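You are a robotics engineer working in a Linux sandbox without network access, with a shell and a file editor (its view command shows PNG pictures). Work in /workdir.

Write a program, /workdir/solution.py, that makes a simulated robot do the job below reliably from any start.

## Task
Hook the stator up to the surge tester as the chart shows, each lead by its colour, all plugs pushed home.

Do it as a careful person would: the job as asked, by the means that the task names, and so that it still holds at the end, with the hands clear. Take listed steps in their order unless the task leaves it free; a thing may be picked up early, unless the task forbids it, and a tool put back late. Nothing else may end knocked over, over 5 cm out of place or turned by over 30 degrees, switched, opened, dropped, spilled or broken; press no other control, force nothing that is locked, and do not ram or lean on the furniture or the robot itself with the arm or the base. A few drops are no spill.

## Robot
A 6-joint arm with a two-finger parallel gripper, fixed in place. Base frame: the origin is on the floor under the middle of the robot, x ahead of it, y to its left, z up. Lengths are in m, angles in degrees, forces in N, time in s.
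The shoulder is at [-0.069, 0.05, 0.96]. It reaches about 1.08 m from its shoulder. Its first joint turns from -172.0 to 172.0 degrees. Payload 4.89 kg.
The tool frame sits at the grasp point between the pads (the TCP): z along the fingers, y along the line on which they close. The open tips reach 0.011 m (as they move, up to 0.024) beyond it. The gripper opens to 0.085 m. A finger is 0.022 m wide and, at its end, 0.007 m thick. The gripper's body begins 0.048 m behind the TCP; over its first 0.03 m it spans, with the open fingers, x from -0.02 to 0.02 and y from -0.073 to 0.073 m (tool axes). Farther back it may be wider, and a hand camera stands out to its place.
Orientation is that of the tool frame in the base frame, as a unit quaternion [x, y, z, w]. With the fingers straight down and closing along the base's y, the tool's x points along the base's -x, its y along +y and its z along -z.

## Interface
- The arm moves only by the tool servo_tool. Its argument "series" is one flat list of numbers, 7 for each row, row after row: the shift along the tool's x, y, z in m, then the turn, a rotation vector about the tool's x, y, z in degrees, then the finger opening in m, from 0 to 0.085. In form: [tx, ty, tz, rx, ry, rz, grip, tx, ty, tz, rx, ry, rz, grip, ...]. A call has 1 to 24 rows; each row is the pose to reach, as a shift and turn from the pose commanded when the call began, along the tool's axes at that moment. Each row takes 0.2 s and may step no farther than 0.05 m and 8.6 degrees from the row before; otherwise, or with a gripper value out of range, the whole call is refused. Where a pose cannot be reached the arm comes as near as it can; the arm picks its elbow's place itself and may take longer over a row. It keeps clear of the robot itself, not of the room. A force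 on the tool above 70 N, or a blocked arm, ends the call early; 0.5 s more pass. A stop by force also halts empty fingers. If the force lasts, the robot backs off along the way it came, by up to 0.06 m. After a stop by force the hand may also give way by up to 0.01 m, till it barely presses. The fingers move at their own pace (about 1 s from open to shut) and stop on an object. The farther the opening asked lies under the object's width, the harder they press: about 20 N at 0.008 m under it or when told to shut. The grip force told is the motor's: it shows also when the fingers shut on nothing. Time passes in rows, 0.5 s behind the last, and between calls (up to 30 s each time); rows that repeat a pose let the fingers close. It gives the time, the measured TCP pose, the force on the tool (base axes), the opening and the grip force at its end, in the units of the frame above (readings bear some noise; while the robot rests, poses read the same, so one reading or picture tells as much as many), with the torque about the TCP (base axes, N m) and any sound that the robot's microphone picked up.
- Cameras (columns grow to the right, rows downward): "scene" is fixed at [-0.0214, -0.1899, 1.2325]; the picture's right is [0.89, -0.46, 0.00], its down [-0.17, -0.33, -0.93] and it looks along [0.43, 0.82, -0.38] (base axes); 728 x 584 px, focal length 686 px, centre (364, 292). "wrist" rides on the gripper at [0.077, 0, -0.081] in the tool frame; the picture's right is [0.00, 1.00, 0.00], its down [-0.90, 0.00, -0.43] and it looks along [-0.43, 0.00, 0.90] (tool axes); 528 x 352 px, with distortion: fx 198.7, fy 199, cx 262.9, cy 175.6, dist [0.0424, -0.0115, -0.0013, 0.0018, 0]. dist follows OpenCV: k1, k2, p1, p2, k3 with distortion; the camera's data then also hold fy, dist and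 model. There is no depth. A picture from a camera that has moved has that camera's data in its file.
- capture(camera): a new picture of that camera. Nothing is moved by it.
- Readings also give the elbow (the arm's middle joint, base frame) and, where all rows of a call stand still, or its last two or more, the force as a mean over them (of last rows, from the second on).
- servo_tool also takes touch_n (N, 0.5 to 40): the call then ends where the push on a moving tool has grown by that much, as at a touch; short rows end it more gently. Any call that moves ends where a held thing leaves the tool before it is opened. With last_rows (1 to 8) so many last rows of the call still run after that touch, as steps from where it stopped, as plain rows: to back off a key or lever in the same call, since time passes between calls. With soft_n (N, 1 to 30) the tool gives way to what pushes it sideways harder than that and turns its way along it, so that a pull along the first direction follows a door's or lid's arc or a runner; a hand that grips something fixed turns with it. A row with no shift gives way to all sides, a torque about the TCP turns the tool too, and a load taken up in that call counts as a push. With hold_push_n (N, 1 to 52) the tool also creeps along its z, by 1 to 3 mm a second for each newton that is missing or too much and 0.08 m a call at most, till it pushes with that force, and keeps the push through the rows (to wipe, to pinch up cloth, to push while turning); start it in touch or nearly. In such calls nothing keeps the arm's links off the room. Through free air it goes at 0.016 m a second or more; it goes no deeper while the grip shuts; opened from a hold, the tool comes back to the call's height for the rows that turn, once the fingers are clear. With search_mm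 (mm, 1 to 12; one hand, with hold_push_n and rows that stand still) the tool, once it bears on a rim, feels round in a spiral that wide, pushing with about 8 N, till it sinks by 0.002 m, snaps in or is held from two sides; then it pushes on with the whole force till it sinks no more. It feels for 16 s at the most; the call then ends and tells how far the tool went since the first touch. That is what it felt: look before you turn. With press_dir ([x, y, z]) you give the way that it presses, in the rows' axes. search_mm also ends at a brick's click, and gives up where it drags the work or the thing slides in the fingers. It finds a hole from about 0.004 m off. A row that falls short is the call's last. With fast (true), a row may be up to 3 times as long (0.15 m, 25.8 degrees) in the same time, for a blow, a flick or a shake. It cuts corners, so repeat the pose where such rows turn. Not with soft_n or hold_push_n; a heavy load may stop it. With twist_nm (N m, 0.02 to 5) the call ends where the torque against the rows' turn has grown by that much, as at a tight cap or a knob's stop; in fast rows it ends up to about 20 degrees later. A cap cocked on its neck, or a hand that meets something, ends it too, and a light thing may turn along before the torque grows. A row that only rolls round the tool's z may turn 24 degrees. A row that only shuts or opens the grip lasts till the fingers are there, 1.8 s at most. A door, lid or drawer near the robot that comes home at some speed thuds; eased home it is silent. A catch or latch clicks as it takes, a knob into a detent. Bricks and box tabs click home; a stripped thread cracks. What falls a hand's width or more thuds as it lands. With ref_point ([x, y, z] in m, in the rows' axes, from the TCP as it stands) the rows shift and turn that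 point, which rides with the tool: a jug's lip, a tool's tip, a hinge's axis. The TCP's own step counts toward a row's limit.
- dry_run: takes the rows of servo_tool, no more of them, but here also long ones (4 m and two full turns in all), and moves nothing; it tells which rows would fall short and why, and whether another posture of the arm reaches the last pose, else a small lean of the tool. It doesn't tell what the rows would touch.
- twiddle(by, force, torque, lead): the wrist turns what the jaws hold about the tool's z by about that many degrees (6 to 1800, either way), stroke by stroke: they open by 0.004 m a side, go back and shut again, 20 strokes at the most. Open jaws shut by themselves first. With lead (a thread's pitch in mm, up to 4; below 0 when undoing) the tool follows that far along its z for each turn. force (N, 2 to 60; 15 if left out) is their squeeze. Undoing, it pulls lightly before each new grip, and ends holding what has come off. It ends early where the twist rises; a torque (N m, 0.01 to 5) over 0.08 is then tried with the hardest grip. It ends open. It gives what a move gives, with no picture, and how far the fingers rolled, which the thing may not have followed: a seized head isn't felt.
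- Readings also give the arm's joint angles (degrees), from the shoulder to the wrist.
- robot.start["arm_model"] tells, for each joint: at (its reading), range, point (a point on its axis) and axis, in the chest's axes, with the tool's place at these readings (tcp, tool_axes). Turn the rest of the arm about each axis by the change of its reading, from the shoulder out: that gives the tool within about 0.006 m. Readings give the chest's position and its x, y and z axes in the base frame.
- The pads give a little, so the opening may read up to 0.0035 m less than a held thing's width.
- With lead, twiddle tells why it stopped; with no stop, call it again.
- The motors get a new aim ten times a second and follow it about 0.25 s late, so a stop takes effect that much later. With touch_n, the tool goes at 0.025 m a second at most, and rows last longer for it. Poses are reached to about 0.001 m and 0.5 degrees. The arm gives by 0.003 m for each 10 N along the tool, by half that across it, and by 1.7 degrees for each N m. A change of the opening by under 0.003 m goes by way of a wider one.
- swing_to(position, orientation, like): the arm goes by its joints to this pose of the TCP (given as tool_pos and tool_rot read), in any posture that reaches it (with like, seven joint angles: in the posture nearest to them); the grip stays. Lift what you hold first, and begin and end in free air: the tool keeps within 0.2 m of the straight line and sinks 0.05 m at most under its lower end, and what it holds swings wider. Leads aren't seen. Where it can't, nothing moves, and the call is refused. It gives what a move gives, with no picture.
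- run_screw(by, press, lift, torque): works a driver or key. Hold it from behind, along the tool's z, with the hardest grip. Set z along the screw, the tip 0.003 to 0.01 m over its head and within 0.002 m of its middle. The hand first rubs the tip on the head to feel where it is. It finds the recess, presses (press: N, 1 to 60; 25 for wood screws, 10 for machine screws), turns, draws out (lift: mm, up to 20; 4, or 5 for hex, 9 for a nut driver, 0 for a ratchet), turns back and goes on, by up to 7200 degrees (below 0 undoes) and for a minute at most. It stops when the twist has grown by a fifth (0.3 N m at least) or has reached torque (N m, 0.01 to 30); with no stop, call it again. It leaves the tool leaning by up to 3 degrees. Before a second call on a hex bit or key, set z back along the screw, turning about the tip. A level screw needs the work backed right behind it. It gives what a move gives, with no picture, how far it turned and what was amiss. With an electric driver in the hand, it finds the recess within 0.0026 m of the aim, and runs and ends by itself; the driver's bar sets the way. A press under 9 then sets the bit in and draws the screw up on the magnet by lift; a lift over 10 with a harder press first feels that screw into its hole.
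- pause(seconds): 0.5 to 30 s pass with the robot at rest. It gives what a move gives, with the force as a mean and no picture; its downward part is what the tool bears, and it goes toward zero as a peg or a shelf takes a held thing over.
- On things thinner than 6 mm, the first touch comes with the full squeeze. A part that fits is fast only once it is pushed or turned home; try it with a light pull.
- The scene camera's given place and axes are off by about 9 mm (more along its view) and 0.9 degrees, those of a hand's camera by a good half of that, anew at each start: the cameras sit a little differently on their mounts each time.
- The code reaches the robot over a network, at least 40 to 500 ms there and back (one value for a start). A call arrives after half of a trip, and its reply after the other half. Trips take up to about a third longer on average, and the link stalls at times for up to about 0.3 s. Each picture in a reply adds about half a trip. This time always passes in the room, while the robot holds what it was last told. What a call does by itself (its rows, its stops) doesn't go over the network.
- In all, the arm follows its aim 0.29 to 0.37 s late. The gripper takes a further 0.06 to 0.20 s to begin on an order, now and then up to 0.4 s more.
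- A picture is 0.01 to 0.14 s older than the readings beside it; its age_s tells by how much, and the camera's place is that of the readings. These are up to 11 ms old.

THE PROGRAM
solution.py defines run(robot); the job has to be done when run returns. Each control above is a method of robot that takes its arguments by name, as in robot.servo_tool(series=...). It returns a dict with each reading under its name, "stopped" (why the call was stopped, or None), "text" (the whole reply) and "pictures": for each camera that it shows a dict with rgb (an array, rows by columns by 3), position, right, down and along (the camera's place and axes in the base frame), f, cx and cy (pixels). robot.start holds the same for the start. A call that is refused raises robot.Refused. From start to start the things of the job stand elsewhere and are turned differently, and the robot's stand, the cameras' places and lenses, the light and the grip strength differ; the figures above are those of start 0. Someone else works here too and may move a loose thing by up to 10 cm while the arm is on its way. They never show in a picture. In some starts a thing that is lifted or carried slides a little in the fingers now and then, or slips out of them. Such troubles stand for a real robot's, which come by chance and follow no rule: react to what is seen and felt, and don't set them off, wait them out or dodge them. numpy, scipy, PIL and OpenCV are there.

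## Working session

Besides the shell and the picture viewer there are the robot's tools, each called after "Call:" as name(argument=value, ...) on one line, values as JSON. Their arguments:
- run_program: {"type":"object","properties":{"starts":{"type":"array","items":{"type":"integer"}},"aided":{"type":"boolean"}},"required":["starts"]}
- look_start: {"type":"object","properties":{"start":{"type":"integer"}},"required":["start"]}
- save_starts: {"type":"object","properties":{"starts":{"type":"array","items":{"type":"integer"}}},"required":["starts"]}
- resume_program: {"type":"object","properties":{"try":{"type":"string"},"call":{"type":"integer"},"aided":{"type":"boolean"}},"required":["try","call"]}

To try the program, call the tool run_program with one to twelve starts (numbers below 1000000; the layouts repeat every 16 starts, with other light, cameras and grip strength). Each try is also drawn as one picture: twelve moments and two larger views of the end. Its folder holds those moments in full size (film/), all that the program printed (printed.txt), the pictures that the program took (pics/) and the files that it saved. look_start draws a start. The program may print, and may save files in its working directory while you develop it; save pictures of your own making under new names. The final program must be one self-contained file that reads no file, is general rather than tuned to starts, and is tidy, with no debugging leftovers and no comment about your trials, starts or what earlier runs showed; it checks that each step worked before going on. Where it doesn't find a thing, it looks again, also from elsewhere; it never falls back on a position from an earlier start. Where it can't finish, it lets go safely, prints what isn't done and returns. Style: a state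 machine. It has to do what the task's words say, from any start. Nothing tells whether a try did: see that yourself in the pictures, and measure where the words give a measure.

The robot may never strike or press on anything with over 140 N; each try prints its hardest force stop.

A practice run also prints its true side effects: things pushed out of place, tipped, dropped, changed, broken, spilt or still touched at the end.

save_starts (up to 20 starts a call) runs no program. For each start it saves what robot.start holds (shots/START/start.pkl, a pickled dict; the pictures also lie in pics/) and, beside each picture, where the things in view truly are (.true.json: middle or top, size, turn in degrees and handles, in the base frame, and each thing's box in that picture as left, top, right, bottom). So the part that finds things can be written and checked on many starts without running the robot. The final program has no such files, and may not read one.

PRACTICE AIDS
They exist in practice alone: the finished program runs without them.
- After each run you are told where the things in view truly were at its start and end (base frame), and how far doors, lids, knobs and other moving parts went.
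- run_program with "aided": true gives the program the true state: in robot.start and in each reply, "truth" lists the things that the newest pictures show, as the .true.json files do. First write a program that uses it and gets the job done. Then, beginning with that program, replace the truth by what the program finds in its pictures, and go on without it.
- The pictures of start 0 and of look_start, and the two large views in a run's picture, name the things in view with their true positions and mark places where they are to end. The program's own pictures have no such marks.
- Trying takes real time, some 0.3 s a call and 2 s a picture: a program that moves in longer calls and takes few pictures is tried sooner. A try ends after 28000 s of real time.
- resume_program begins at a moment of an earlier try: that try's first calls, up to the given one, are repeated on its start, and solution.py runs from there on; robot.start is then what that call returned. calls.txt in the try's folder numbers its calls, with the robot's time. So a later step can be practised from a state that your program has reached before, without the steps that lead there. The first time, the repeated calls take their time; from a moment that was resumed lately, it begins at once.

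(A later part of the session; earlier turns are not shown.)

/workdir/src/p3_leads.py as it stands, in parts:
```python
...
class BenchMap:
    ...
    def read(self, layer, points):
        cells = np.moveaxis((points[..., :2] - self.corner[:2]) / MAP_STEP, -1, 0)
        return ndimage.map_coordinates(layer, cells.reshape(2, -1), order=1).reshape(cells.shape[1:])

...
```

```bash
cd /workdir && cat > dev/refits.py <<'E'
import re,sys,glob,numpy as np
rows=[]
for run in sorted(glob.glob('runs/02[0-9]_start*')):
    try: L=open(run+'/trace.txt').read().split('\n')
    except: continue
    cur=None
    for l in L:
        m=re.match(r'# refit -> \[hold(\[.*?\]) y(\S+) t(\S+), hold(\[.*?\]) y(\S+) t(\S+), (\S+)\]',l)
        if m: cur=dict(run=run[5:],a=np.array(eval(m[1])),ta=float(m[3]),b=np.array(eval(m[4])),tb=float(m[6]),ag=float(m[7]),search=0,who=who)
        if l.startswith('# ====='): who=' '.join(l.split()[3:5])
        if cur and 'search_mm' in l: cur['search']=1
        m=re.match(r'# press -> \[(\w+), hold(\[.*?\]) y(\S+) t(\S+), hold(\[.*?\]) y(\S+) t(\S+)\]',l)
        if m and cur:
            cur.update(ok=m[1],used=float(m[4]),c=np.array(eval(m[5])),tc=float(m[7])); rows.append(cur); cur=None
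def tip(p,t): t=np.radians(t); return p+26*np.array([-np.cos(t),0,np.sin(t)])
def up(t): t=np.radians(t); return np.array([-np.sin(t),0,-np.cos(t)])
E=[]
for r in rows:
    true=tip(r['c'],r['tc']); ea=(tip(r['a'],r['ta'])-true)@up(r['tc']); eb=(tip(r['b'],r['tb'])-true)@up(r['tc'])
    upd=abs(r['used']-r['ta'])>0.05
    E.append((ea,eb,upd,r['search']))
    if upd or r['search'] or r['ok']!='True': print(r['run'],r['who'],'upd' if upd else '   ','search' if r['search'] else '      ',r['ok'],'dt %.1f'%(r['tb']-r['ta']),'dp',np.round(r['b']-r['a'],1),'ag',r['ag'],'tip err orig %.1f refit %.1f'%(ea,eb))
E=np.array(E); print(len(E),'orig sd',E[E[:,2]==0,0].mean(),E[E[:,2]==0,0].std(),'refit',E[E[:,2]==0,1].mean(),E[E[:,2]==0,1].std(),'updates',E[:,2].sum(),'searches',E[:,3].sum())
E
python3 dev/refits.py
```

```text
020_start48 TH black     search True dt 1.7 dp [-0.2  0.5  0. ] ag 1.0 tip err orig -1.5 refit -2.2
020_start48 SENSE black     search True dt 1.8 dp [-0.7  0.7 -0.3] ag 1.0 tip err orig 0.5 refit 0.2
020_start48 EARTH green     search True dt 2.7 dp [0.2 0.3 0.5] ag 1.0 tip err orig 1.1 refit -0.7
020_start48 B yellow     search True dt 2.3 dp [-0.8  0.4 -0.5] ag 1.0 tip err orig 0.4 refit 0.1
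020_start48 V yellow     search True dt 2.1 dp [-0.1  0.4  0.1] ag 1.0 tip err orig -2.7 refit -3.7
020_start48 FRAME green     search False dt -1.6 dp [-1.3  0.5 -1.1] ag 1.0 tip err orig 4.5 refit 6.7
020_start48 FRAME green     search True dt 6.4 dp [-0.4  0.6 -0.1] ag 1.0 tip err orig -0.2 refit -2.9
020_start48 U red     search True dt 3.8 dp [-0.3  0.5  0.1] ag 1.0 tip err orig -6.4 refit -8.2
020_start48 A red     search True dt 3.3 dp [-0.1  0.5  0.1] ag 1.0 tip err orig 0.1 refit -1.4
020_start48 W blue     search True dt 3.7 dp [0.  0.2 0.3] ag 1.0 tip err orig -2.9 refit -4.9
020_start48 C blue     search True dt 5.1 dp [-0.1  0.2  0.3] ag 1.0 tip err orig -1.7 refit -4.3
020_start51 SENSE black     search True dt 0.2 dp [ 0.1 -0.2  0.3] ag 1.0 tip err orig -0.3 refit -0.7
020_start51 B yellow     search True dt 0.1 dp [-0.4 -0.3 -0.1] ag 1.0 tip err orig 0.3 refit 0.5
020_start51 V yellow     search True dt 0.9 dp [-0.1 -0.1  0.1] ag 1.0 tip err orig -0.7 refit -1.2
020_start51 A red upd search True dt 4.8 dp [ 0.  -0.3  0.7] ag 1.0 tip err orig 1.8 refit -1.0
020_start51 EARTH green     search True dt 2.1 dp [ 0.  -0.3  0.3] ag 1.0 tip err orig 0.2 refit -1.0
020_start51 FRAME green     search True dt 2.2 dp [-0.5 -0.1 -0.1] ag 1.0 tip err orig -1.4 refit -2.1
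020_start51 U red     search True dt 2.3 dp [-0.2 -0.2  0.2] ag 1.0 tip err orig -1.5 refit -2.7
020_start51 W blue     search True dt 0.7 dp [ 0.  -0.4  0.4] ag 1.0 tip err orig -2.0 refit -2.7
020_start51 TH black     search True dt -0.9 dp [ 0.1 -0.2  0.2] ag 1.0 tip err orig -1.6 refit -1.5
020_start52 TH black upd search True dt 3.3 dp [ 1.  -2.1 -0.5] ag 0.6579 tip err orig 1.9 refit 0.5
020_start52 FRAME green upd search True dt 2.7 dp [ 0.5 -3.3  0.7] ag 0.9211 tip err orig -0.0 refit -2.1
020_start52 V yellow upd search True dt -8.8 dp [ 0.2 -2.1  4. ] ag 0.8936 tip err orig -6.2 refit -6.2
020_start52 SENSE black upd search True dt 4.3 dp [ 1.7 -1.8 -1.7] ag 0.7 tip err orig 2.1 refit 1.1
020_start52 W blue upd search True dt 2.5 dp [ 0.3 -3.2  0.7] ag 0.8158 tip err orig 1.0 refit -0.8
020_start52 B yellow upd search True dt 3.9 dp [ 0.6 -2.4 -0.1] ag 1.0 tip err orig 1.1 refit -0.8
020_start52 EARTH green upd search True dt 4.8 dp [-0.1 -3.2  0.2] ag 1.0 tip err orig 1.2 refit -1.1
020_start52 U red upd search False dt 4.2 dp [ 0.9 -2.7  0.6] ag 1.0 tip err orig 8.3 refit 5.5
020_start52 U red upd search True dt 4.4 dp [-0.5 -2.7  0.5] ag 1.0 tip err orig 1.1 refit -1.2
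020_start52 A red upd search True dt 3.7 dp [ 0.5 -2.9  0.7] ag 1.0 tip err orig 2.8 refit 0.3
020_start52 C blue upd search True dt 2.0 dp [ 0.3 -3.5  1.1] ag 0.7179 tip err orig 1.1 refit -1.0
020_start53 V yellow     search True dt 0.8 dp [-0.2 -0.1  0.3] ag 1.0 tip err orig -1.9 refit -2.5
020_start53 FRAME green     search True dt 2.8 dp [ 0.1 -0.1  0.4] ag 1.0 tip err orig -0.6 refit -2.3
020_start53 B yellow     search True dt 1.1 dp [ 0.  -0.1  0.1] ag 1.0 tip err orig -2.9 refit -3.5
020_start53 A red     search True dt 3.1 dp [ 0.  -0.1  0.4] ag 1.0 tip err orig 0.9 refit -0.9
020_start53 U red     search True dt 3.1 dp [ 0.3 -0.1  0.7] ag 1.0 tip err orig 0.1 refit -2.1
020_start53 C blue     search True dt 2.5 dp [ 0.1 -0.2  0.3] ag 1.0 tip err orig -0.8 refit -2.2
020_start54 TH black     search True dt 1.3 dp [-0.1 -0.1  0.2] ag 1.0 tip err orig -1.8 refit -2.6
020_start54 EARTH green upd search False dt 4.3 dp [-1.1  1.1  1.4] ag 1.0 tip err orig -1.4 refit -4.2
020_start54 EARTH green upd search True dt -0.8 dp [ 0.2 -1.6  0.4] ag 1.0 tip err orig -2.6 refit -2.7
020_start54 SENSE black     search True dt 1.7 dp [ 0.  -0.   0.2] ag 1.0 tip err orig -0.9 refit -1.8
020_start54 A red     search True dt 5.0 dp [-0.2 -0.2  0.2] ag 1.0 tip err orig 0.3 refit -2.1
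020_start54 V yellow upd search False dt 7.1 dp [-0.6 -0.9  0.3] ag 0.8065 tip err orig 3.6 refit 0.4
020_start54 V yellow     search False dt 2.7 dp [ 0.2 -1.   0.7] ag 0.7241 tip err orig 0.3 refit -1.6
020_start54 V yellow     search True dt 4.2 dp [ 0.3 -0.3  0.5] ag 1.0 tip err orig 1.1 refit -1.3
020_start54 FRAME green     search True dt 4.1 dp [-0.2 -0.4  0.1] ag 1.0 tip err orig -1.3 refit -3.1
020_start54 B yellow     search True dt 2.3 dp [-0.6 -0.2 -0.2] ag 1.0 tip err orig -0.2 refit -0.9
020_start54 W blue     search True dt 3.7 dp [ 0.2 -0.3  0.4] ag 1.0 tip err orig -3.2 refit -5.3
020_start54 C blue     search True dt 4.1 dp [-0.2 -0.3  0.2] ag 1.0 tip err orig -0.6 refit -2.6
020_start54 U red     search True dt 1.6 dp [ 0.  -0.2  0.3] ag 1.0 tip err orig -1.4 refit -2.4
020_start55 V yellow     search True dt 2.8 dp [-0.8 -0.5 -0.2] ag 1.0 tip err orig -0.3 refit -1.1
020_start55 EARTH green upd search True dt 7.0 dp [-1.9 -0.3 -1.1] ag 1.0 tip err orig -0.4 refit -1.7
020_start55 FRAME green     search True dt 4.9 dp [-0.2 -0.3  0.2] ag 1.0 tip err orig -0.2 refit -2.5
020_start55 B yellow upd search True dt 5.7 dp [ 0.7 -0.2  0.9] ag 1.0 tip err orig 5.9 refit 2.2
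020_start55 SENSE black     search True dt 2.1 dp [-0.6  0.1  0. ] ag 1.0 tip err orig -2.2 refit -3.0
020_start55 TH black     search True dt 0.6 dp [-0.2  0.   0. ] ag 1.0 tip err orig -0.9 refit -1.1
020_start55 U red     search True dt 4.1 dp [-0.4 -0.1  0.1] ag 1.0 tip err orig -1.3 refit -3.1
020_start55 A red     search True dt 4.5 dp [-0.7  0.  -0.1] ag 1.0 tip err orig -1.2 refit -2.9
020_start55 W blue     search True dt 3.6 dp [-0.3 -0.4  0.1] ag 1.0 tip err orig -2.1 refit -3.8
020_start55 C blue     search True dt 6.0 dp [-0.3 -0.2  0.1] ag 1.0 tip err orig -1.0 refit -3.7
020_start56 TH black upd search True dt 2.7 dp [-0.4 -0.6  0.1] ag 1.0 tip err orig 0.6 refit -0.6
020_start56 V yellow     search True dt 3.5 dp [-0.7 -0.1 -0.2] ag 1.0 tip err orig -1.7 refit -2.9
020_start56 FRAME green     search True dt 5.5 dp [-0.3  0.3  0.3] ag 1.0 tip err orig -2.9 refit -5.6
020_start56 SENSE black     search True dt 1.7 dp [-0.8  0.3 -0.3] ag 1.0 tip err orig -1.1 refit -1.3
020_start56 B yellow     search True dt 3.5 dp [-0.3 -0.   0. ] ag 1.0 tip err orig -1.6 refit -3.1
020_start56 U red     search True dt 4.0 dp [-0.3  0.6  0.2] ag 1.0 tip err orig -2.1 refit -4.0
020_start56 EARTH green     search True dt 4.1 dp [-0.2  0.3  0.4] ag 1.0 tip err orig 0.8 refit -1.4
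020_start56 A red     search True dt 4.6 dp [ 0.4 -0.1  0.6] ag 1.0 tip err orig 0.6 refit -2.2
020_start56 C blue upd search True dt 5.7 dp [0.  0.  0.4] ag 1.0 tip err orig 2.1 refit -0.8
020_start56 W blue upd search True dt 5.2 dp [0.3 0.2 0.6] ag 1.0 tip err orig 1.7 refit -1.3
020_start63 TH black     search True dt -0.1 dp [-0.1  0.3  0.1] ag 1.0 tip err orig -1.3 refit -1.3
020_start63 SENSE black upd        True dt 1.1 dp [-0.1  1.6  0. ] ag 0.9474 tip err orig 0.5 refit 0.0
020_start63 V yellow     search True dt 1.1 dp [-0.2  0.2  0. ] ag 1.0 tip err orig -2.1 refit -2.5
020_start63 U red     search True dt 3.7 dp [-0.3  0.4  0.1] ag 1.0 tip err orig -2.3 refit -4.0
020_start63 EARTH green     search True dt 3.6 dp [-0.3  0.4  0.2] ag 1.0 tip err orig -0.2 refit -1.9
020_start63 A red     search True dt 1.8 dp [0.  0.2 0.2] ag 1.0 tip err orig 0.4 refit -0.6
020_start63 C blue     search True dt 2.7 dp [ 0.  -0.   0.3] ag 1.0 tip err orig 0.4 refit -1.1
020_start63 W blue     search True dt 2.5 dp [-0.1 -0.1  0.2] ag 1.0 tip err orig 0.2 refit -1.0
021_start49 FRAME green upd search True dt 9.0 dp [-1.  -0.1 -0.1] ag 1.0 tip err orig 2.9 refit -0.6
021_start49 V yellow     search True dt 1.3 dp [0.3 0.3 0.3] ag 1.0 tip err orig -0.3 refit -1.2
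021_start49 U red     search True dt 3.7 dp [0.2 0.3 0.5] ag 1.0 tip err orig -1.3 refit -3.6
021_start49 B yellow     search True dt 2.8 dp [ 0.2 -0.2  0.6] ag 1.0 tip err orig -1.2 refit -3.1
021_start49 C blue     search True dt 2.0 dp [ 0.6 -0.   0.9] ag 1.0 tip err orig -0.4 refit -2.4
021_start49 W blue     search True dt 1.8 dp [ 0.4 -0.3  0.6] ag 1.0 tip err orig -0.9 refit -2.4
021_start49 SENSE black     search True dt 1.2 dp [0.3 0.1 0.4] ag 1.0 tip err orig 0.4 refit -0.7
021_start49 EARTH green     search True dt 2.7 dp [ 0.3 -0.2  0.6] ag 1.0 tip err orig -1.5 refit -3.4
021_start49 A red     search True dt 3.0 dp [0.3 0.  0.7] ag 1.0 tip err orig 0.9 refit -1.2
021_start49 TH black     search True dt 0.2 dp [0.4 0.3 0.1] ag 0.9545 tip err orig 0.2 refit -0.1
021_start50 TH black     search True dt -0.1 dp [ 0.4 -0.4  0.9] ag 1.0 tip err orig -1.7 refit -2.6
021_start50 V yellow     search True dt 2.0 dp [ 0.2 -0.2  0.4] ag 1.0 tip err orig -1.5 refit -2.8
021_start50 U red     search True dt 2.8 dp [ 0.2 -0.2  0.6] ag 1.0 tip err orig -1.8 refit -3.7
021_start50 B yellow     search True dt 2.3 dp [ 0.3 -0.4  0.4] ag 1.0 tip err orig -0.2 refit -1.7
021_start50 EARTH green     search True dt 2.6 dp [ 0.4 -0.5  1. ] ag 1.0 tip err orig 0.0 refit -2.2
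021_start50 FRAME green upd search False dt 2.8 dp [-0.4  0.9  1.3] ag 1.0 tip err orig 7.1 refit 4.8
021_start50 W blue     search True dt 2.8 dp [ 0.4 -0.5  0.9] ag 1.0 tip err orig 0.8 refit -1.5
021_start50 A red     search True dt 2.7 dp [ 0.4 -0.5  0.5] ag 1.0 tip err orig -0.4 refit -2.2
021_start50 C blue     search True dt 2.2 dp [ 0.5 -0.3  0.8] ag 1.0 tip err orig 0.6 refit -1.3
021_start50 SENSE black     search True dt 1.5 dp [ 0.6 -0.1  0.5] ag 1.0 tip err orig 0.8 refit -0.5
021_start57 SENSE black     search True dt 0.7 dp [-0.6 -0.2 -0.1] ag 1.0 tip err orig 0.0 refit -0.0
021_start57 TH black     search True dt 0.6 dp [-0.3 -0.   0. ] ag 1.0 tip err orig -1.2 refit -1.3
021_start57 V yellow     search True dt -1.2 dp [-1.4 -0.4 -1.5] ag 1.0 tip err orig -2.8 refit -0.5
021_start57 B yellow     search True dt 1.7 dp [-0.9 -0.3 -0.7] ag 1.0 tip err orig -0.9 refit -0.7
021_start57 FRAME green     search True dt 2.7 dp [ 0.  -0.3  0.3] ag 1.0 tip err orig -0.9 refit -2.4
021_start57 W blue     search True dt 2.2 dp [-0.2 -0.5  0.1] ag 1.0 tip err orig -3.1 refit -4.2
021_start57 EARTH green     search True dt 4.1 dp [-0.7 -0.2 -0.2] ag 1.0 tip err orig -0.5 refit -2.0
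021_start57 A red     search True dt 3.1 dp [-0.5 -0.4 -0.1] ag 1.0 tip err orig 0.8 refit -0.4
021_start57 C blue     search True dt 3.5 dp [-0.8 -0.3 -0.1] ag 1.0 tip err orig -0.3 refit -1.5
021_start57 U red     search True dt 2.2 dp [ 0.3 -0.3  0.4] ag 1.0 tip err orig -0.2 refit -1.7
021_start58 B yellow     search True dt 6.1 dp [-1.5  0.3 -0.3] ag 1.0 tip err orig 1.2 refit -0.8
021_start58 FRAME green upd search True dt 7.5 dp [-0.8  0.2 -0.1] ag 1.0 tip err orig 1.6 refit -1.3
021_start58 W blue     search True dt 4.0 dp [-0.2  0.5  0. ] ag 1.0 tip err orig -0.7 refit -2.5
021_start58 SENSE black     search True dt 1.3 dp [0.6 0.3 0.6] ag 1.0 tip err orig -1.9 refit -3.2
021_start58 C blue upd search True dt 5.7 dp [-0.1 -0.   0.3] ag 1.0 tip err orig 2.3 refit -0.5
021_start58 EARTH green upd search True dt 5.0 dp [0.4 0.7 0.8] ag 1.0 tip err orig 2.3 refit -0.9
021_start58 U red     search True dt 4.6 dp [0.  0.2 0.5] ag 1.0 tip err orig -1.2 refit -3.8
021_start58 A red     search True dt 3.8 dp [0.4 0.3 0.8] ag 1.0 tip err orig 0.5 refit -2.1
021_start58 TH black     search True dt 1.5 dp [0.  0.4 0.2] ag 1.0 tip err orig 1.7 refit 0.8
021_start58 V yellow     search True dt 3.1 dp [-0.4  0.2  0. ] ag 1.0 tip err orig -0.4 refit -1.6
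021_start59 B yellow upd search True dt 7.2 dp [0.4 0.3 1. ] ag 1.0 tip err orig 3.7 refit -0.7
021_start59 V yellow     search True dt -0.2 dp [-0.3  0.3 -0.3] ag 1.0 tip err orig -0.4 refit 0.1
021_start59 TH black     search True dt 1.1 dp [-0.7  0.5 -0.2] ag 1.0 tip err orig -3.1 refit -3.2
021_start59 A red     search True dt 2.2 dp [-0.5  1.2  0.4] ag 1.0 tip err orig 0.9 refit -0.3
021_start59 FRAME green     search True dt 3.7 dp [-0.3  0.8  0.1] ag 1.0 tip err orig 0.7 refit -1.0
021_start59 W blue     search True dt 1.9 dp [0.2 0.7 0.3] ag 1.0 tip err orig -1.2 refit -2.4
021_start59 SENSE black     search True dt 0.1 dp [0.  0.4 0. ] ag 1.0 tip err orig 0.1 refit 0.1
021_start60 FRAME green upd search False dt 4.6 dp [-0.3 -0.7  0.3] ag 1.0 tip err orig 1.2 refit -1.0
021_start60 EARTH green     search True dt 1.9 dp [-1.2  0.2 -0.4] ag 1.0 tip err orig -2.0 refit -2.1
021_start60 FRAME green     search True dt 1.6 dp [0.1 0.  0.2] ag 1.0 tip err orig 0.1 refit -0.9
021_start60 B yellow upd search True dt 8.1 dp [-0.1  0.2  0.3] ag 1.0 tip err orig 6.6 refit 2.7
021_start60 V yellow     search True dt 2.0 dp [-0.7 -0.2 -0.4] ag 1.0 tip err orig -1.4 refit -1.7
021_start60 C blue     search True dt 0.3 dp [-0.4 -0.1 -0.1] ag 1.0 tip err orig -1.6 refit -1.5
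021_start61 V yellow upd search True dt 1.4 dp [ 2.7 -1.3  0.3] ag 1.0 tip err orig 2.6 refit 0.8
021_start61 SENSE black     search True dt -2.3 dp [-0.7  0.1 -0.4] ag 1.0 tip err orig -1.6 refit -0.0
021_start61 B yellow     search True dt 2.5 dp [-0.1 -0.   0.1] ag 1.0 tip err orig 0.3 refit -0.9
021_start61 TH black upd search True dt 0.2 dp [ 0.1 -1.3  0.6] ag 1.0 tip err orig 1.7 refit 1.0
021_start61 EARTH green     search True dt 2.8 dp [-0.7 -0.  -0.3] ag 1.0 tip err orig 1.0 refit 0.3
021_start61 W blue     search True dt 1.0 dp [-0.4 -0.2 -0.1] ag 0.9545 tip err orig -1.8 refit -2.1
021_start61 C blue     search True dt 1.7 dp [-0.1 -0.2  0. ] ag 1.0 tip err orig -0.8 refit -1.5
021_start61 A red     search True dt 3.5 dp [-0.2 -0.1  0.2] ag 1.0 tip err orig -0.7 refit -2.4
021_start61 U red     search True dt 3.4 dp [0.5 0.1 0.7] ag 1.0 tip err orig -0.3 refit -2.6
021_start62 TH black     search True dt 0.2 dp [-0.3 -0.5 -0.2] ag 0.9545 tip err orig -3.0 refit -2.8
021_start62 EARTH green     search True dt 4.0 dp [-1.5 -0.3 -0.8] ag 1.0 tip err orig -1.9 refit -2.5
021_start62 SENSE black     search True dt -0.5 dp [-0.1 -0.2  0. ] ag 1.0 tip err orig -1.3 refit -1.0
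021_start62 FRAME green     search True dt 2.2 dp [ 0.2 -0.1  0.3] ag 1.0 tip err orig -2.6 refit -3.9
021_start62 V yellow     search True dt -0.9 dp [-0.1 -0.3 -0.1] ag 1.0 tip err orig -1.9 refit -1.4
021_start62 B yellow     search True dt 0.6 dp [-0.3 -0.1 -0.2] ag 1.0 tip err orig -1.8 refit -1.8
021_start62 A red     search True dt 2.3 dp [ 0.  -0.2  0.3] ag 1.0 tip err orig 0.3 refit -1.0
021_start62 C blue     search True dt 3.5 dp [-0.5 -0.4 -0.1] ag 1.0 tip err orig -1.1 refit -2.4
022_start64 SENSE black     search True dt 2.2 dp [-0.6  0.6  0.4] ag 0.9062 tip err orig -0.8 refit -2.0
022_start64 EARTH green     search True dt 2.3 dp [-0.6  0.5  0. ] ag 1.0 tip err orig -1.5 refit -2.4
022_start64 B yellow     search True dt 1.2 dp [-0.8 -0.  -0.3] ag 1.0 tip err orig -0.6 refit -0.6
022_start64 V yellow upd search True dt 14.4 dp [0.5 0.1 0.9] ag 1.0 tip err orig 9.9 refit 2.4
022_start64 TH black     search False dt 3.5 dp [-0.1  0.1  0.2] ag 1.0 tip err orig 0.8 refit -0.9
022_start64 TH black     search True dt 2.0 dp [-0.3  0.4  0.2] ag 0.9565 tip err orig 0.7 refit -0.3
022_start64 FRAME green     search True dt 3.9 dp [ 0.2 -0.1  0.5] ag 1.0 tip err orig -0.1 refit -2.4
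022_start64 A red     search True dt 2.5 dp [0.1 0.2 0.7] ag 1.0 tip err orig -0.3 refit -2.2
022_start64 W blue upd search True dt 4.0 dp [ 0.4 -0.1  0.9] ag 1.0 tip err orig 1.9 refit -0.9
022_start64 C blue     search True dt 3.0 dp [-0.1  0.1  0.4] ag 1.0 tip err orig -0.4 refit -2.1
022_start67 SENSE black     search True dt -0.5 dp [-0.1  0.7  0.2] ag 1.0 tip err orig -0.2 refit -0.2
022_start67 TH black     search True dt -0.5 dp [-0.5  0.3 -0.3] ag 1.0 tip err orig -1.5 refit -0.9
022_start67 B yellow     search True dt 3.6 dp [0.3 0.3 0.6] ag 1.0 tip err orig 2.4 refit 0.1
022_start67 V yellow upd search True dt 17.1 dp [-2.   0.4 -0.7] ag 1.0 tip err orig 5.5 refit -0.8
022_start67 FRAME green     search True dt 4.4 dp [-1.   0.3 -0.3] ag 1.0 tip err orig -2.2 refit -3.6
022_start67 U red     search True dt 3.7 dp [-0.5  0.1 -0.1] ag 1.0 tip err orig -2.3 refit -3.7
022_start67 C blue     search True dt 3.6 dp [-0.4  0.2  0. ] ag 1.0 tip err orig -0.9 refit -2.4
022_start67 W blue     search True dt 3.7 dp [-1.   0.4 -0.6] ag 1.0 tip err orig 0.0 refit -0.7
022_start68 TH black upd        True dt -2.4 dp [-2.3  1.  -0.8] ag 0.9412 tip err orig -3.7 refit -1.2
022_start68 FRAME green     search True dt 3.7 dp [-0.2  0.4  0.1] ag 1.0 tip err orig -3.1 refit -4.8
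022_start68 V yellow     search True dt 3.1 dp [-0.9  0.3 -0.4] ag 1.0 tip err orig -0.5 refit -1.2
022_start68 W blue     search True dt 3.2 dp [-0.5  0.5  0. ] ag 1.0 tip err orig -2.6 refit -3.9
022_start68 SENSE black     search True dt 0.7 dp [-0.2  0.3 -0.1] ag 1.0 tip err orig -0.4 refit -0.6
022_start68 B yellow     search True dt 1.2 dp [-0.5  0.3 -0.3] ag 1.0 tip err orig -0.4 refit -0.5
022_start68 EARTH green     search True dt 2.6 dp [-1.   0.2 -0.5] ag 1.0 tip err orig -3.2 refit -3.6
022_start68 U red     search True dt 2.7 dp [-0.4  0.3 -0.1] ag 1.0 tip err orig -2.1 refit -3.1
022_start68 C blue     search True dt 3.8 dp [ 0.  -0.2  0.2] ag 1.0 tip err orig -0.9 refit -2.9
022_start69 SENSE black     search True dt -2.3 dp [0.3 0.  0.3] ag 1.0 tip err orig -0.7 refit -0.1
022_start69 TH black     search True dt 0.6 dp [-0.2 -0.2  0. ] ag 1.0 tip err orig -1.2 refit -1.4
022_start69 FRAME green     search True dt 2.8 dp [ 0.  -0.5  0.2] ag 1.0 tip err orig -1.6 refit -3.0
022_start69 V yellow     search True dt 0.6 dp [-0.1 -0.2  0. ] ag 1.0 tip err orig -2.1 refit -2.4
022_start69 EARTH green upd search True dt -6.5 dp [-1.7 -0.1 -1.8] ag 1.0 tip err orig -6.8 refit -1.5
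022_start69 B yellow     search True dt 1.9 dp [-0.1 -0.3  0.2] ag 1.0 tip err orig -0.9 refit -1.9
022_start69 U red     search True dt 3.1 dp [ 0.3 -0.4  0.6] ag 1.0 tip err orig -1.3 refit -3.3
022_start71 V yellow     search True dt 4.4 dp [-1.   0.1 -0.6] ag 1.0 tip err orig -0.7 refit -1.8
022_start71 B yellow     search True dt 1.3 dp [-0.3  0.8  0. ] ag 1.0 tip err orig -0.1 refit -0.5
022_start71 FRAME green     search True dt 2.8 dp [-0.1 -0.   0.1] ag 1.0 tip err orig -1.0 refit -2.3
022_start71 SENSE black upd search True dt 7.5 dp [ 0.6 -0.   1. ] ag 1.0 tip err orig 9.4 refit 4.8
022_start71 EARTH green     search True dt 3.1 dp [0.  0.1 0.2] ag 1.0 tip err orig -0.1 refit -1.7
022_start71 U red     search True dt 2.5 dp [0.3 0.  0.5] ag 1.0 tip err orig -1.7 refit -3.4
022_start71 A red     search True dt 2.5 dp [-0.1  0.   0.2] ag 1.0 tip err orig -0.8 refit -2.1
022_start71 W blue     search True dt 2.6 dp [ 0.2 -0.2  0.3] ag 1.0 tip err orig -3.7 refit -5.2
022_start71 C blue     search True dt 2.8 dp [0.  0.2 0.3] ag 1.0 tip err orig -0.5 refit -2.0
022_start72 SENSE black     search True dt 0.4 dp [-0.6  0.4  0. ] ag 1.0 tip err orig -0.9 refit -0.8
022_start72 V yellow     search True dt 1.3 dp [-0.1  0.   0.2] ag 1.0 tip err orig 0.4 refit -0.4
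022_start72 FRAME green     search True dt 2.2 dp [-0.2 -0.3  0.2] ag 1.0 tip err orig -0.5 refit -1.6
022_start72 B yellow upd search True dt 3.6 dp [ 1.  -0.1  1.2] ag 1.0 tip err orig 5.8 refit 2.7
022_start72 U red     search True dt 0.9 dp [-0.2  0.1  0.1] ag 1.0 tip err orig -0.9 refit -1.3
022_start72 EARTH green     search True dt 2.4 dp [0.  0.  0.2] ag 1.0 tip err orig 0.5 refit -0.8
022_start72 A red     search True dt 2.6 dp [ 0.3 -0.   0.5] ag 1.0 tip err orig 0.4 refit -1.4
022_start72 W blue upd search True dt -8.4 dp [ 1.2 -0.3  0.8] ag 1.0 tip err orig -3.5 refit -0.8
022_start72 TH black     search True dt 0.3 dp [-0.2 -0.1  0. ] ag 1.0 tip err orig -0.5 refit -0.6
024_start81 V yellow     search True dt 2.5 dp [ 0.1 -0.1  0.2] ag 1.0 tip err orig -1.1 refit -2.4
024_start81 FRAME green     search True dt 2.0 dp [ 0.5 -0.9  0.2] ag 1.0 tip err orig 0.1 refit -1.1
024_start81 B yellow     search True dt 3.2 dp [-0.3 -0.2  0. ] ag 1.0 tip err orig -1.6 refit -2.9
024_start81 U red     search True dt 4.7 dp [ 0.4 -0.2  0.4] ag 1.0 tip err orig -0.1 refit -2.7
024_start81 TH black     search True dt 2.6 dp [-0.3 -0.2  0. ] ag 0.9524 tip err orig -0.7 refit -1.8
024_start81 C blue upd search False dt 6.2 dp [-0.2 -0.   0.2] ag 1.0 tip err orig 7.0 refit 4.1
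024_start81 W blue     search True dt 4.2 dp [ 0.1 -0.4  0.3] ag 1.0 tip err orig -0.3 refit -2.5
024_start81 EARTH green     search True dt 4.9 dp [-0.1 -0.6  0.1] ag 1.0 tip err orig -0.2 refit -2.5
024_start81 A red     search True dt 5.3 dp [-0.4 -0.2 -0.1] ag 1.0 tip err orig -2.2 refit -4.4
024_start81 C blue     search True dt 5.3 dp [-0.2 -0.4  0.1] ag 1.0 tip err orig -0.0 refit -2.5
024_start82 TH black     search True dt 0.8 dp [-0.1 -0.6  0.3] ag 1.0 tip err orig -1.9 refit -2.5
024_start82 V yellow     search True dt 3.0 dp [-1.1 -0.7 -0.8] ag 1.0 tip err orig -3.6 refit -3.9
024_start82 U red     search True dt 4.6 dp [-0.5 -0.5  0. ] ag 1.0 tip err orig -2.4 refit -4.4
024_start82 B yellow     search True dt 4.2 dp [-0.7 -0.7 -0.2] ag 1.0 tip err orig -0.2 refit -1.7
024_start82 FRAME green upd search False dt 4.3 dp [-0.8 -1.2  0.4] ag 0.9429 tip err orig 4.5 refit 2.5
024_start82 W blue     search True dt 3.9 dp [-0.8 -0.7 -0.2] ag 1.0 tip err orig -2.8 refit -4.1
024_start85 TH black     search True dt 1.5 dp [ 0.2 -0.2  0.3] ag 1.0 tip err orig -2.9 refit -3.9
024_start85 SENSE black     search True dt 1.5 dp [0.  0.2 0.3] ag 1.0 tip err orig -1.9 refit -2.8
024_start85 EARTH green     search True dt 3.2 dp [0.6 0.2 0.7] ag 1.0 tip err orig -0.5 refit -2.8
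024_start85 FRAME green     search True dt 3.9 dp [ 0.4 -0.2  0.5] ag 1.0 tip err orig 2.6 refit 0.2
024_start85 B yellow     search True dt 1.1 dp [ 0.8 -0.2  0.6] ag 1.0 tip err orig -0.5 refit -1.8
024_start85 W blue     search True dt 3.7 dp [ 0.4 -0.1  0.5] ag 1.0 tip err orig 1.2 refit -1.1
024_start85 C blue     search True dt 3.3 dp [ 0.6 -0.4  0.8] ag 1.0 tip err orig -1.0 refit -3.4
024_start86 TH black     search True dt 1.1 dp [0.1 0.3 0.3] ag 1.0 tip err orig 0.0 refit -0.8
024_start86 EARTH green     search True dt 4.4 dp [0.3 0.2 0.6] ag 1.0 tip err orig 0.4 refit -2.2
024_start86 SENSE black     search True dt 0.2 dp [1.3 0.2 1.2] ag 1.0 tip err orig -0.4 refit -2.0
024_start86 A red     search True dt 4.0 dp [0.4 0.1 0.7] ag 1.0 tip err orig 0.4 refit -2.2
024_start86 B yellow     search True dt 2.0 dp [ 0.2 -0.1  0.3] ag 1.0 tip err orig 0.6 refit -0.7
024_start86 FRAME green     search True dt 5.1 dp [-0.2 -0.   0.2] ag 1.0 tip err orig -1.4 refit -3.9
024_start86 V yellow     search True dt 1.3 dp [ 0.1 -0.   0.2] ag 1.0 tip err orig -0.1 refit -0.9
024_start86 W blue     search True dt 3.0 dp [ 0.2 -0.1  0.4] ag 1.0 tip err orig 0.1 refit -1.7
024_start86 C blue upd search True dt 5.2 dp [ 0.1 -0.   0.4] ag 1.0 tip err orig 2.2 refit -0.6
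024_start86 U red     search True dt 3.6 dp [ 0.4 -0.1  0.5] ag 1.0 tip err orig 0.9 refit -1.3
024_start90 TH black     search True dt 1.4 dp [-0.5  0.  -0.2] ag 1.0 tip err orig 0.3 refit 0.0
024_start90 W blue     search True dt 3.5 dp [ 0.2 -0.1  0.4] ag 1.0 tip err orig 0.1 refit -1.9
024_start90 C blue     search True dt 3.6 dp [-0.2  0.1  0.1] ag 1.0 tip err orig -0.7 refit -2.4
024_start90 SENSE black     search True dt 1.7 dp [-0.1  0.4  0.4] ag 1.0 tip err orig 0.1 refit -1.0
024_start90 FRAME green     search True dt 4.0 dp [ 0.  -0.   0.4] ag 1.0 tip err orig 0.7 refit -1.5
024_start90 EARTH green     search True dt 3.6 dp [-0.3  0.1  0.1] ag 1.0 tip err orig -0.5 refit -2.1
024_start90 V yellow upd search False dt 7.3 dp [-0.4 -0.   0.2] ag 1.0 tip err orig 4.2 refit 0.9
024_start90 V yellow     search True dt 2.0 dp [ 0.  -0.   0.2] ag 1.0 tip err orig -0.1 refit -1.2
024_start90 U red     search True dt 3.2 dp [ 0.  -0.   0.3] ag 1.0 tip err orig -0.6 refit -2.4
024_start90 A red     search True dt 2.5 dp [0.3 0.1 0.5] ag 1.0 tip err orig 0.4 refit -1.3
024_start90 B yellow     search True dt -0.3 dp [ 0.  -0.5 -0.1] ag 1.0 tip err orig -0.3 refit -0.1
024_start91 SENSE black     search True dt 1.6 dp [-0.3  0.6  0.1] ag 1.0 tip err orig -1.0 refit -1.7
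024_start91 V yellow     search True dt 2.3 dp [-0.1  0.6  0.1] ag 1.0 tip err orig -1.0 refit -2.1
024_start91 TH black     search True dt 0.3 dp [-0.3  0.8  0.1] ag 1.0 tip err orig -2.0 refit -2.2
024_start91 A red     search True dt 3.1 dp [-0.2  0.5  0.2] ag 1.0 tip err orig -0.0 refit -1.6
024_start91 B yellow upd search True dt 8.0 dp [0.1 0.3 0.4] ag 1.0 tip err orig 3.3 refit -0.8
024_start91 U red     search True dt 3.8 dp [-0.1  0.3  0.2] ag 1.0 tip err orig -3.0 refit -4.9
024_start91 W blue     search True dt 3.1 dp [-0.1  0.2  0.1] ag 1.0 tip err orig -0.9 refit -2.4
024_start92 FRAME green     search True dt 3.6 dp [-1.1  0.5 -0.5] ag 1.0 tip err orig -0.7 refit -1.5
024_start92 EARTH green     search True dt 5.6 dp [-0.4  0.8  0. ] ag 1.0 tip err orig -0.0 refit -2.5
024_start92 B yellow upd search True dt 1.5 dp [0.8 1.3 1.7] ag 0.9259 tip err orig 3.0 refit 0.4
024_start92 V yellow     search True dt 0.1 dp [0.2 1.  0.4] ag 1.0 tip err orig -1.4 refit -1.9
024_start92 SENSE black     search True dt -0.4 dp [-0.7  1.2  0.2] ag 0.9032 tip err orig -0.7 refit -0.5
024_start92 TH black     search True dt -1.1 dp [-0.4  1.3  0.4] ag 0.875 tip err orig -0.3 refit -0.1
024_start92 U red     search True dt 1.8 dp [-0.6  1.   0.4] ag 1.0 tip err orig -0.8 refit -1.8
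024_start92 C blue     search True dt 3.4 dp [-0.2  0.6  0.2] ag 1.0 tip err orig -0.7 refit -2.4
024_start93 V yellow upd search True dt 4.7 dp [0.6 0.5 0.7] ag 1.0 tip err orig 2.2 refit -0.8
024_start93 SENSE black     search True dt 0.4 dp [-0.1  0.6  0.1] ag 1.0 tip err orig -1.6 refit -1.8
024_start93 B yellow     search True dt 2.4 dp [0.3 0.7 0.5] ag 1.0 tip err orig 1.8 refit 0.1
024_start93 TH black     search True dt -0.7 dp [0.3 1.1 0.4] ag 0.7742 tip err orig 0.0 refit -0.1
024_start93 FRAME green     search True dt 1.1 dp [-0.4  1.  -0.1] ag 1.0 tip err orig -1.6 refit -1.8
024_start93 EARTH green     search True dt 2.4 dp [0.2 0.8 0.3] ag 1.0 tip err orig 0.3 refit -1.2
024_start93 C blue     search True dt 1.7 dp [-0.2  0.8  0.1] ag 1.0 tip err orig -0.7 refit -1.5
024_start93 A red     search True dt 1.8 dp [0.3 0.6 0.5] ag 1.0 tip err orig -0.0 refit -1.4
024_start93 U red     search True dt 2.4 dp [-0.1  0.6  0.1] ag 1.0 tip err orig -0.3 refit -1.4
024_start94 TH black     search True dt -3.6 dp [ 0.5 -0.2  0.2] ag 0.9524 tip err orig -0.7 refit 0.6
024_start94 EARTH green     search True dt 2.6 dp [ 0.5 -0.1  0.7] ag 1.0 tip err orig -1.5 refit -3.5
024_start94 SENSE black     search True dt -0.3 dp [0.7 0.1 0.6] ag 1.0 tip err orig -0.5 refit -1.1
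024_start94 FRAME green     search True dt 2.7 dp [ 0.7 -0.2  0.8] ag 1.0 tip err orig -1.5 refit -3.7
024_start94 B yellow     search True dt 0.0 dp [0.5 0.1 0.4] ag 1.0 tip err orig -0.7 refit -1.2
024_start94 U red     search True dt 1.5 dp [ 1.  -0.   1.1] ag 1.0 tip err orig -2.8 refit -4.8
024_start94 C blue     search True dt 4.0 dp [ 0.6 -0.1  0.7] ag 1.0 tip err orig 0.1 refit -2.5
024_start95 TH black     search True dt 1.6 dp [0.2 0.4 0.3] ag 1.0 tip err orig -1.6 refit -2.6
024_start95 SENSE black     search True dt 3.0 dp [-1.9  0.5 -0.6] ag 1.0 tip err orig -2.5 refit -2.7
024_start95 V yellow     search True dt 2.2 dp [0.7 0.5 0.7] ag 1.0 tip err orig -2.1 refit -4.0
024_start95 B yellow     search True dt 1.0 dp [0.5 0.2 0.4] ag 1.0 tip err orig -1.2 refit -2.2
024_start95 FRAME green     search True dt 4.1 dp [0.5 0.3 0.6] ag 1.0 tip err orig -2.3 refit -4.9
024_start95 U red upd search True dt 4.4 dp [0.6 0.3 0.8] ag 1.0 tip err orig 1.3 refit -1.7
024_start95 EARTH green     search True dt 4.1 dp [0.3 0.6 0.5] ag 1.0 tip err orig 0.4 refit -2.0
024_start95 A red upd search True dt 4.8 dp [0.4 0.3 0.5] ag 1.0 tip err orig 1.6 refit -1.2
024_start95 C blue upd search True dt 4.6 dp [1.2 0.3 1.4] ag 1.0 tip err orig 3.5 refit -0.3
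024_start95 W blue     search True dt 0.7 dp [0.4 0.3 0.4] ag 1.0 tip err orig -0.2 refit -1.0
327 orig sd -0.6979484006635233 1.1679706562987393 refit -1.913365043262461 1.3492273482365091 updates 49.0 searches 283.0
```

```bash
cd /workdir && cat > dev/gaps.py <<'E'
import re,sys,glob,numpy as np,collections
D=collections.defaultdict(list)
for run in sorted(sum((glob.glob('runs/%s*'%a) for a in sys.argv[1:]),[])):
    try: L=open(run+'/trace.txt').read()
    except: continue
    if '===== check' not in L: continue
    L=L[L.rindex('===== check'):]
    G=re.findall(r'fit_seated_plug -> \[(\w+), (\S+), (\S+)\]\n# judge -> \[(\w+), (\w+)\]',L)
    if len(G)==10:
        print(run[5:],' '.join('%s%5.1f(%.1f)'%(g[3][:2],1000*float(g[1]),float(g[2])) for g in G))
        for g in G: D[g[3]].append(1000*float(g[1]))
for k,v in D.items(): print(k,len(v),'%.1f %.1f'%(np.mean(v),np.std(v)),'max %.1f'%max(v))
E
python3 dev/gaps.py 021 022 024
```

```text
021_start49 A -1.3(1.0) B -0.7(1.0) C -0.4(1.0) SE -1.3(0.9) EA -1.1(1.0) U  0.0(1.0) V -0.2(0.8) W -0.1(1.0) TH  0.5(0.6) FR -0.0(1.0)
021_start50 A -0.3(1.0) B  0.1(1.0) C  0.8(1.0) SE -1.1(1.0) EA  0.1(1.0) U -0.1(1.0) V -1.2(1.0) W -0.1(1.0) TH -0.0(0.7) FR -0.4(1.0)
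021_start57 A -1.0(1.0) B -0.9(1.0) C -0.3(1.0) SE -1.4(1.0) EA -1.4(1.0) U -0.2(1.0) V -0.9(0.9) W  1.0(1.0) TH  0.4(0.5) FR -0.3(1.0)
021_start58 A -1.6(1.0) B -0.9(1.0) C -0.8(1.0) SE -1.8(1.0) EA -1.9(1.0) U -1.1(1.0) V -2.0(1.0) W -0.6(1.0) TH -0.1(0.6) FR -0.4(0.9)
021_start59 A  0.3(1.0) B -1.3(1.0) C -0.3(1.0) SE -1.3(1.0) EA -0.9(1.0) U  0.2(1.0) V -0.4(1.0) W  0.4(1.0) TH  1.2(0.6) FR  0.5(1.0)
021_start60 A -0.9(1.0) B  0.1(1.0) C -0.1(1.0) SE -1.0(1.0) EA -0.7(1.0) U -0.3(1.0) V -0.7(0.9) W -0.2(1.0) TH  1.0(0.6) FR -0.2(1.0)
021_start61 A -0.5(1.0) B -0.5(1.0) C -0.3(1.0) SE -1.0(1.0) EA -0.8(1.0) U -0.0(1.0) V -0.6(1.0) W -0.2(1.0) TH  1.2(0.6) FR -0.2(1.0)
021_start62 A -0.9(1.0) B -1.0(1.0) C -0.5(1.0) SE -1.3(1.0) EA -0.8(1.0) U -0.2(1.0) V -0.7(1.0) W  0.0(1.0) TH  1.2(0.6) FR -0.1(1.0)
022_start64 A  0.2(1.0) B  0.4(1.0) C  0.4(1.0) SE -0.8(1.0) EA -0.3(1.0) U  0.4(1.0) V  0.3(0.9) W  0.3(1.0) TH  1.0(0.8) FR  0.3(1.0)
022_start67 A -1.3(1.0) B -0.9(1.0) C -0.5(1.0) SE -1.2(1.0) EA -1.2(1.0) U -0.1(1.0) V -0.8(0.9) W  0.1(1.0) TH  1.0(0.5) FR -0.2(1.0)
022_start68 A -1.0(1.0) B -1.5(1.0) C -0.5(1.0) SE -1.3(1.0) EA -1.2(1.0) U -0.5(1.0) V -1.7(1.0) W -0.1(1.0) TH  0.3(0.7) FR -0.4(1.0)
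022_start69 A -1.3(1.0) B -1.6(1.0) C -1.0(1.0) SE -1.7(1.0) EA -1.4(1.0) U -0.4(1.0) V -0.8(0.9) W -0.9(1.0) TH  0.7(0.6) FR -0.5(1.0)
022_start71 A -0.4(1.0) B -0.5(1.0) C  0.1(1.0) SE -1.5(1.0) EA -0.3(1.0) U -0.1(1.0) V  0.3(1.0) W -0.1(1.0) TH  0.9(0.7) FR -0.1(1.0)
022_start72 A -0.9(1.0) B  0.3(1.0) C -0.6(1.0) SE -1.6(1.0) EA -1.1(1.0) U  0.1(1.0) V -1.1(1.0) W  1.0(1.0) TH  1.3(0.5) FR -0.0(1.0)
024_start81 A -1.3(1.0) B -1.2(1.0) C -1.0(1.0) SE -2.6(0.4) EA -0.5(1.0) U -0.9(1.0) V -0.8(0.8) W -1.0(1.0) TH  0.7(0.6) FR -0.7(1.0)
024_start82 A -0.2(1.0) B -0.1(1.0) C  0.3(1.0) SE -0.3(1.0) EA -0.6(1.0) U  0.6(1.0) V -0.8(0.8) W -0.1(1.0) TH  1.7(0.5) FR -0.1(1.0)
024_start85 A  0.2(1.0) B  0.2(1.0) C  0.2(1.0) SE -1.1(1.0) EA -0.7(1.0) U -0.1(1.0) V -0.0(0.9) W -0.6(1.0) TH  0.7(0.7) FR -0.3(1.0)
024_start86 A -1.7(1.0) B -1.2(1.0) C -0.4(1.0) SE -1.4(1.0) EA -1.9(1.0) U -1.2(1.0) V -0.8(1.0) W -0.6(1.0) TH  0.5(0.6) FR -1.1(1.0)
024_start90 A -1.7(1.0) B -1.4(1.0) C -0.9(1.0) SE -1.8(1.0) EA -1.8(1.0) U -0.6(1.0) V -1.4(1.0) W -0.4(1.0) TH  0.4(0.6) FR  2.5(1.0)
024_start91 A -0.9(1.0) B -0.5(1.0) C  0.1(1.0) SE -1.1(1.0) EA -0.8(1.0) U -0.2(1.0) V -0.7(1.0) W -0.3(1.0) TH  0.4(0.6) FR -0.3(1.0)
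024_start92 A -0.8(1.0) B -0.8(1.0) C -0.0(1.0) SE -1.3(1.0) EA -0.9(1.0) U -0.8(1.0) V -1.3(0.9) W -1.0(1.0) TH -0.1(0.7) FR -0.7(1.0)
024_start93 A -0.5(1.0) B -0.4(1.0) C -0.0(1.0) SE -1.0(1.0) EA -0.7(1.0) U -0.1(1.0) V -0.3(1.0) W -0.4(1.0) TH  0.5(0.8) FR -0.3(1.0)
024_start94 A -1.1(1.0) B -1.1(1.0) C -0.6(1.0) SE -1.5(1.0) EA -0.5(1.0) U  0.1(1.0) V -0.5(1.0) W -0.2(1.0) TH  1.1(0.7) FR -0.2(1.0)
024_start95 A -0.6(1.0) B -0.7(1.0) C -0.3(1.0) SE -1.4(1.0) EA -0.7(1.0) U -0.4(1.0) V -0.8(1.0) W -0.5(1.0) TH  1.2(0.6) FR -0.6(1.0)
A 24 -0.8 0.6 max 0.3
B 24 -0.7 0.6 max 0.4
C 24 -0.3 0.4 max 0.8
SENSE 24 -1.3 0.4 max -0.3
EARTH 24 -0.9 0.5 max 0.1
U 24 -0.2 0.4 max 0.6
V 24 -0.7 0.5 max 0.3
W 24 -0.2 0.5 max 1.0
TH 24 0.7 0.5 max 1.7
FRAME 24 -0.2 0.6 max 2.5
```

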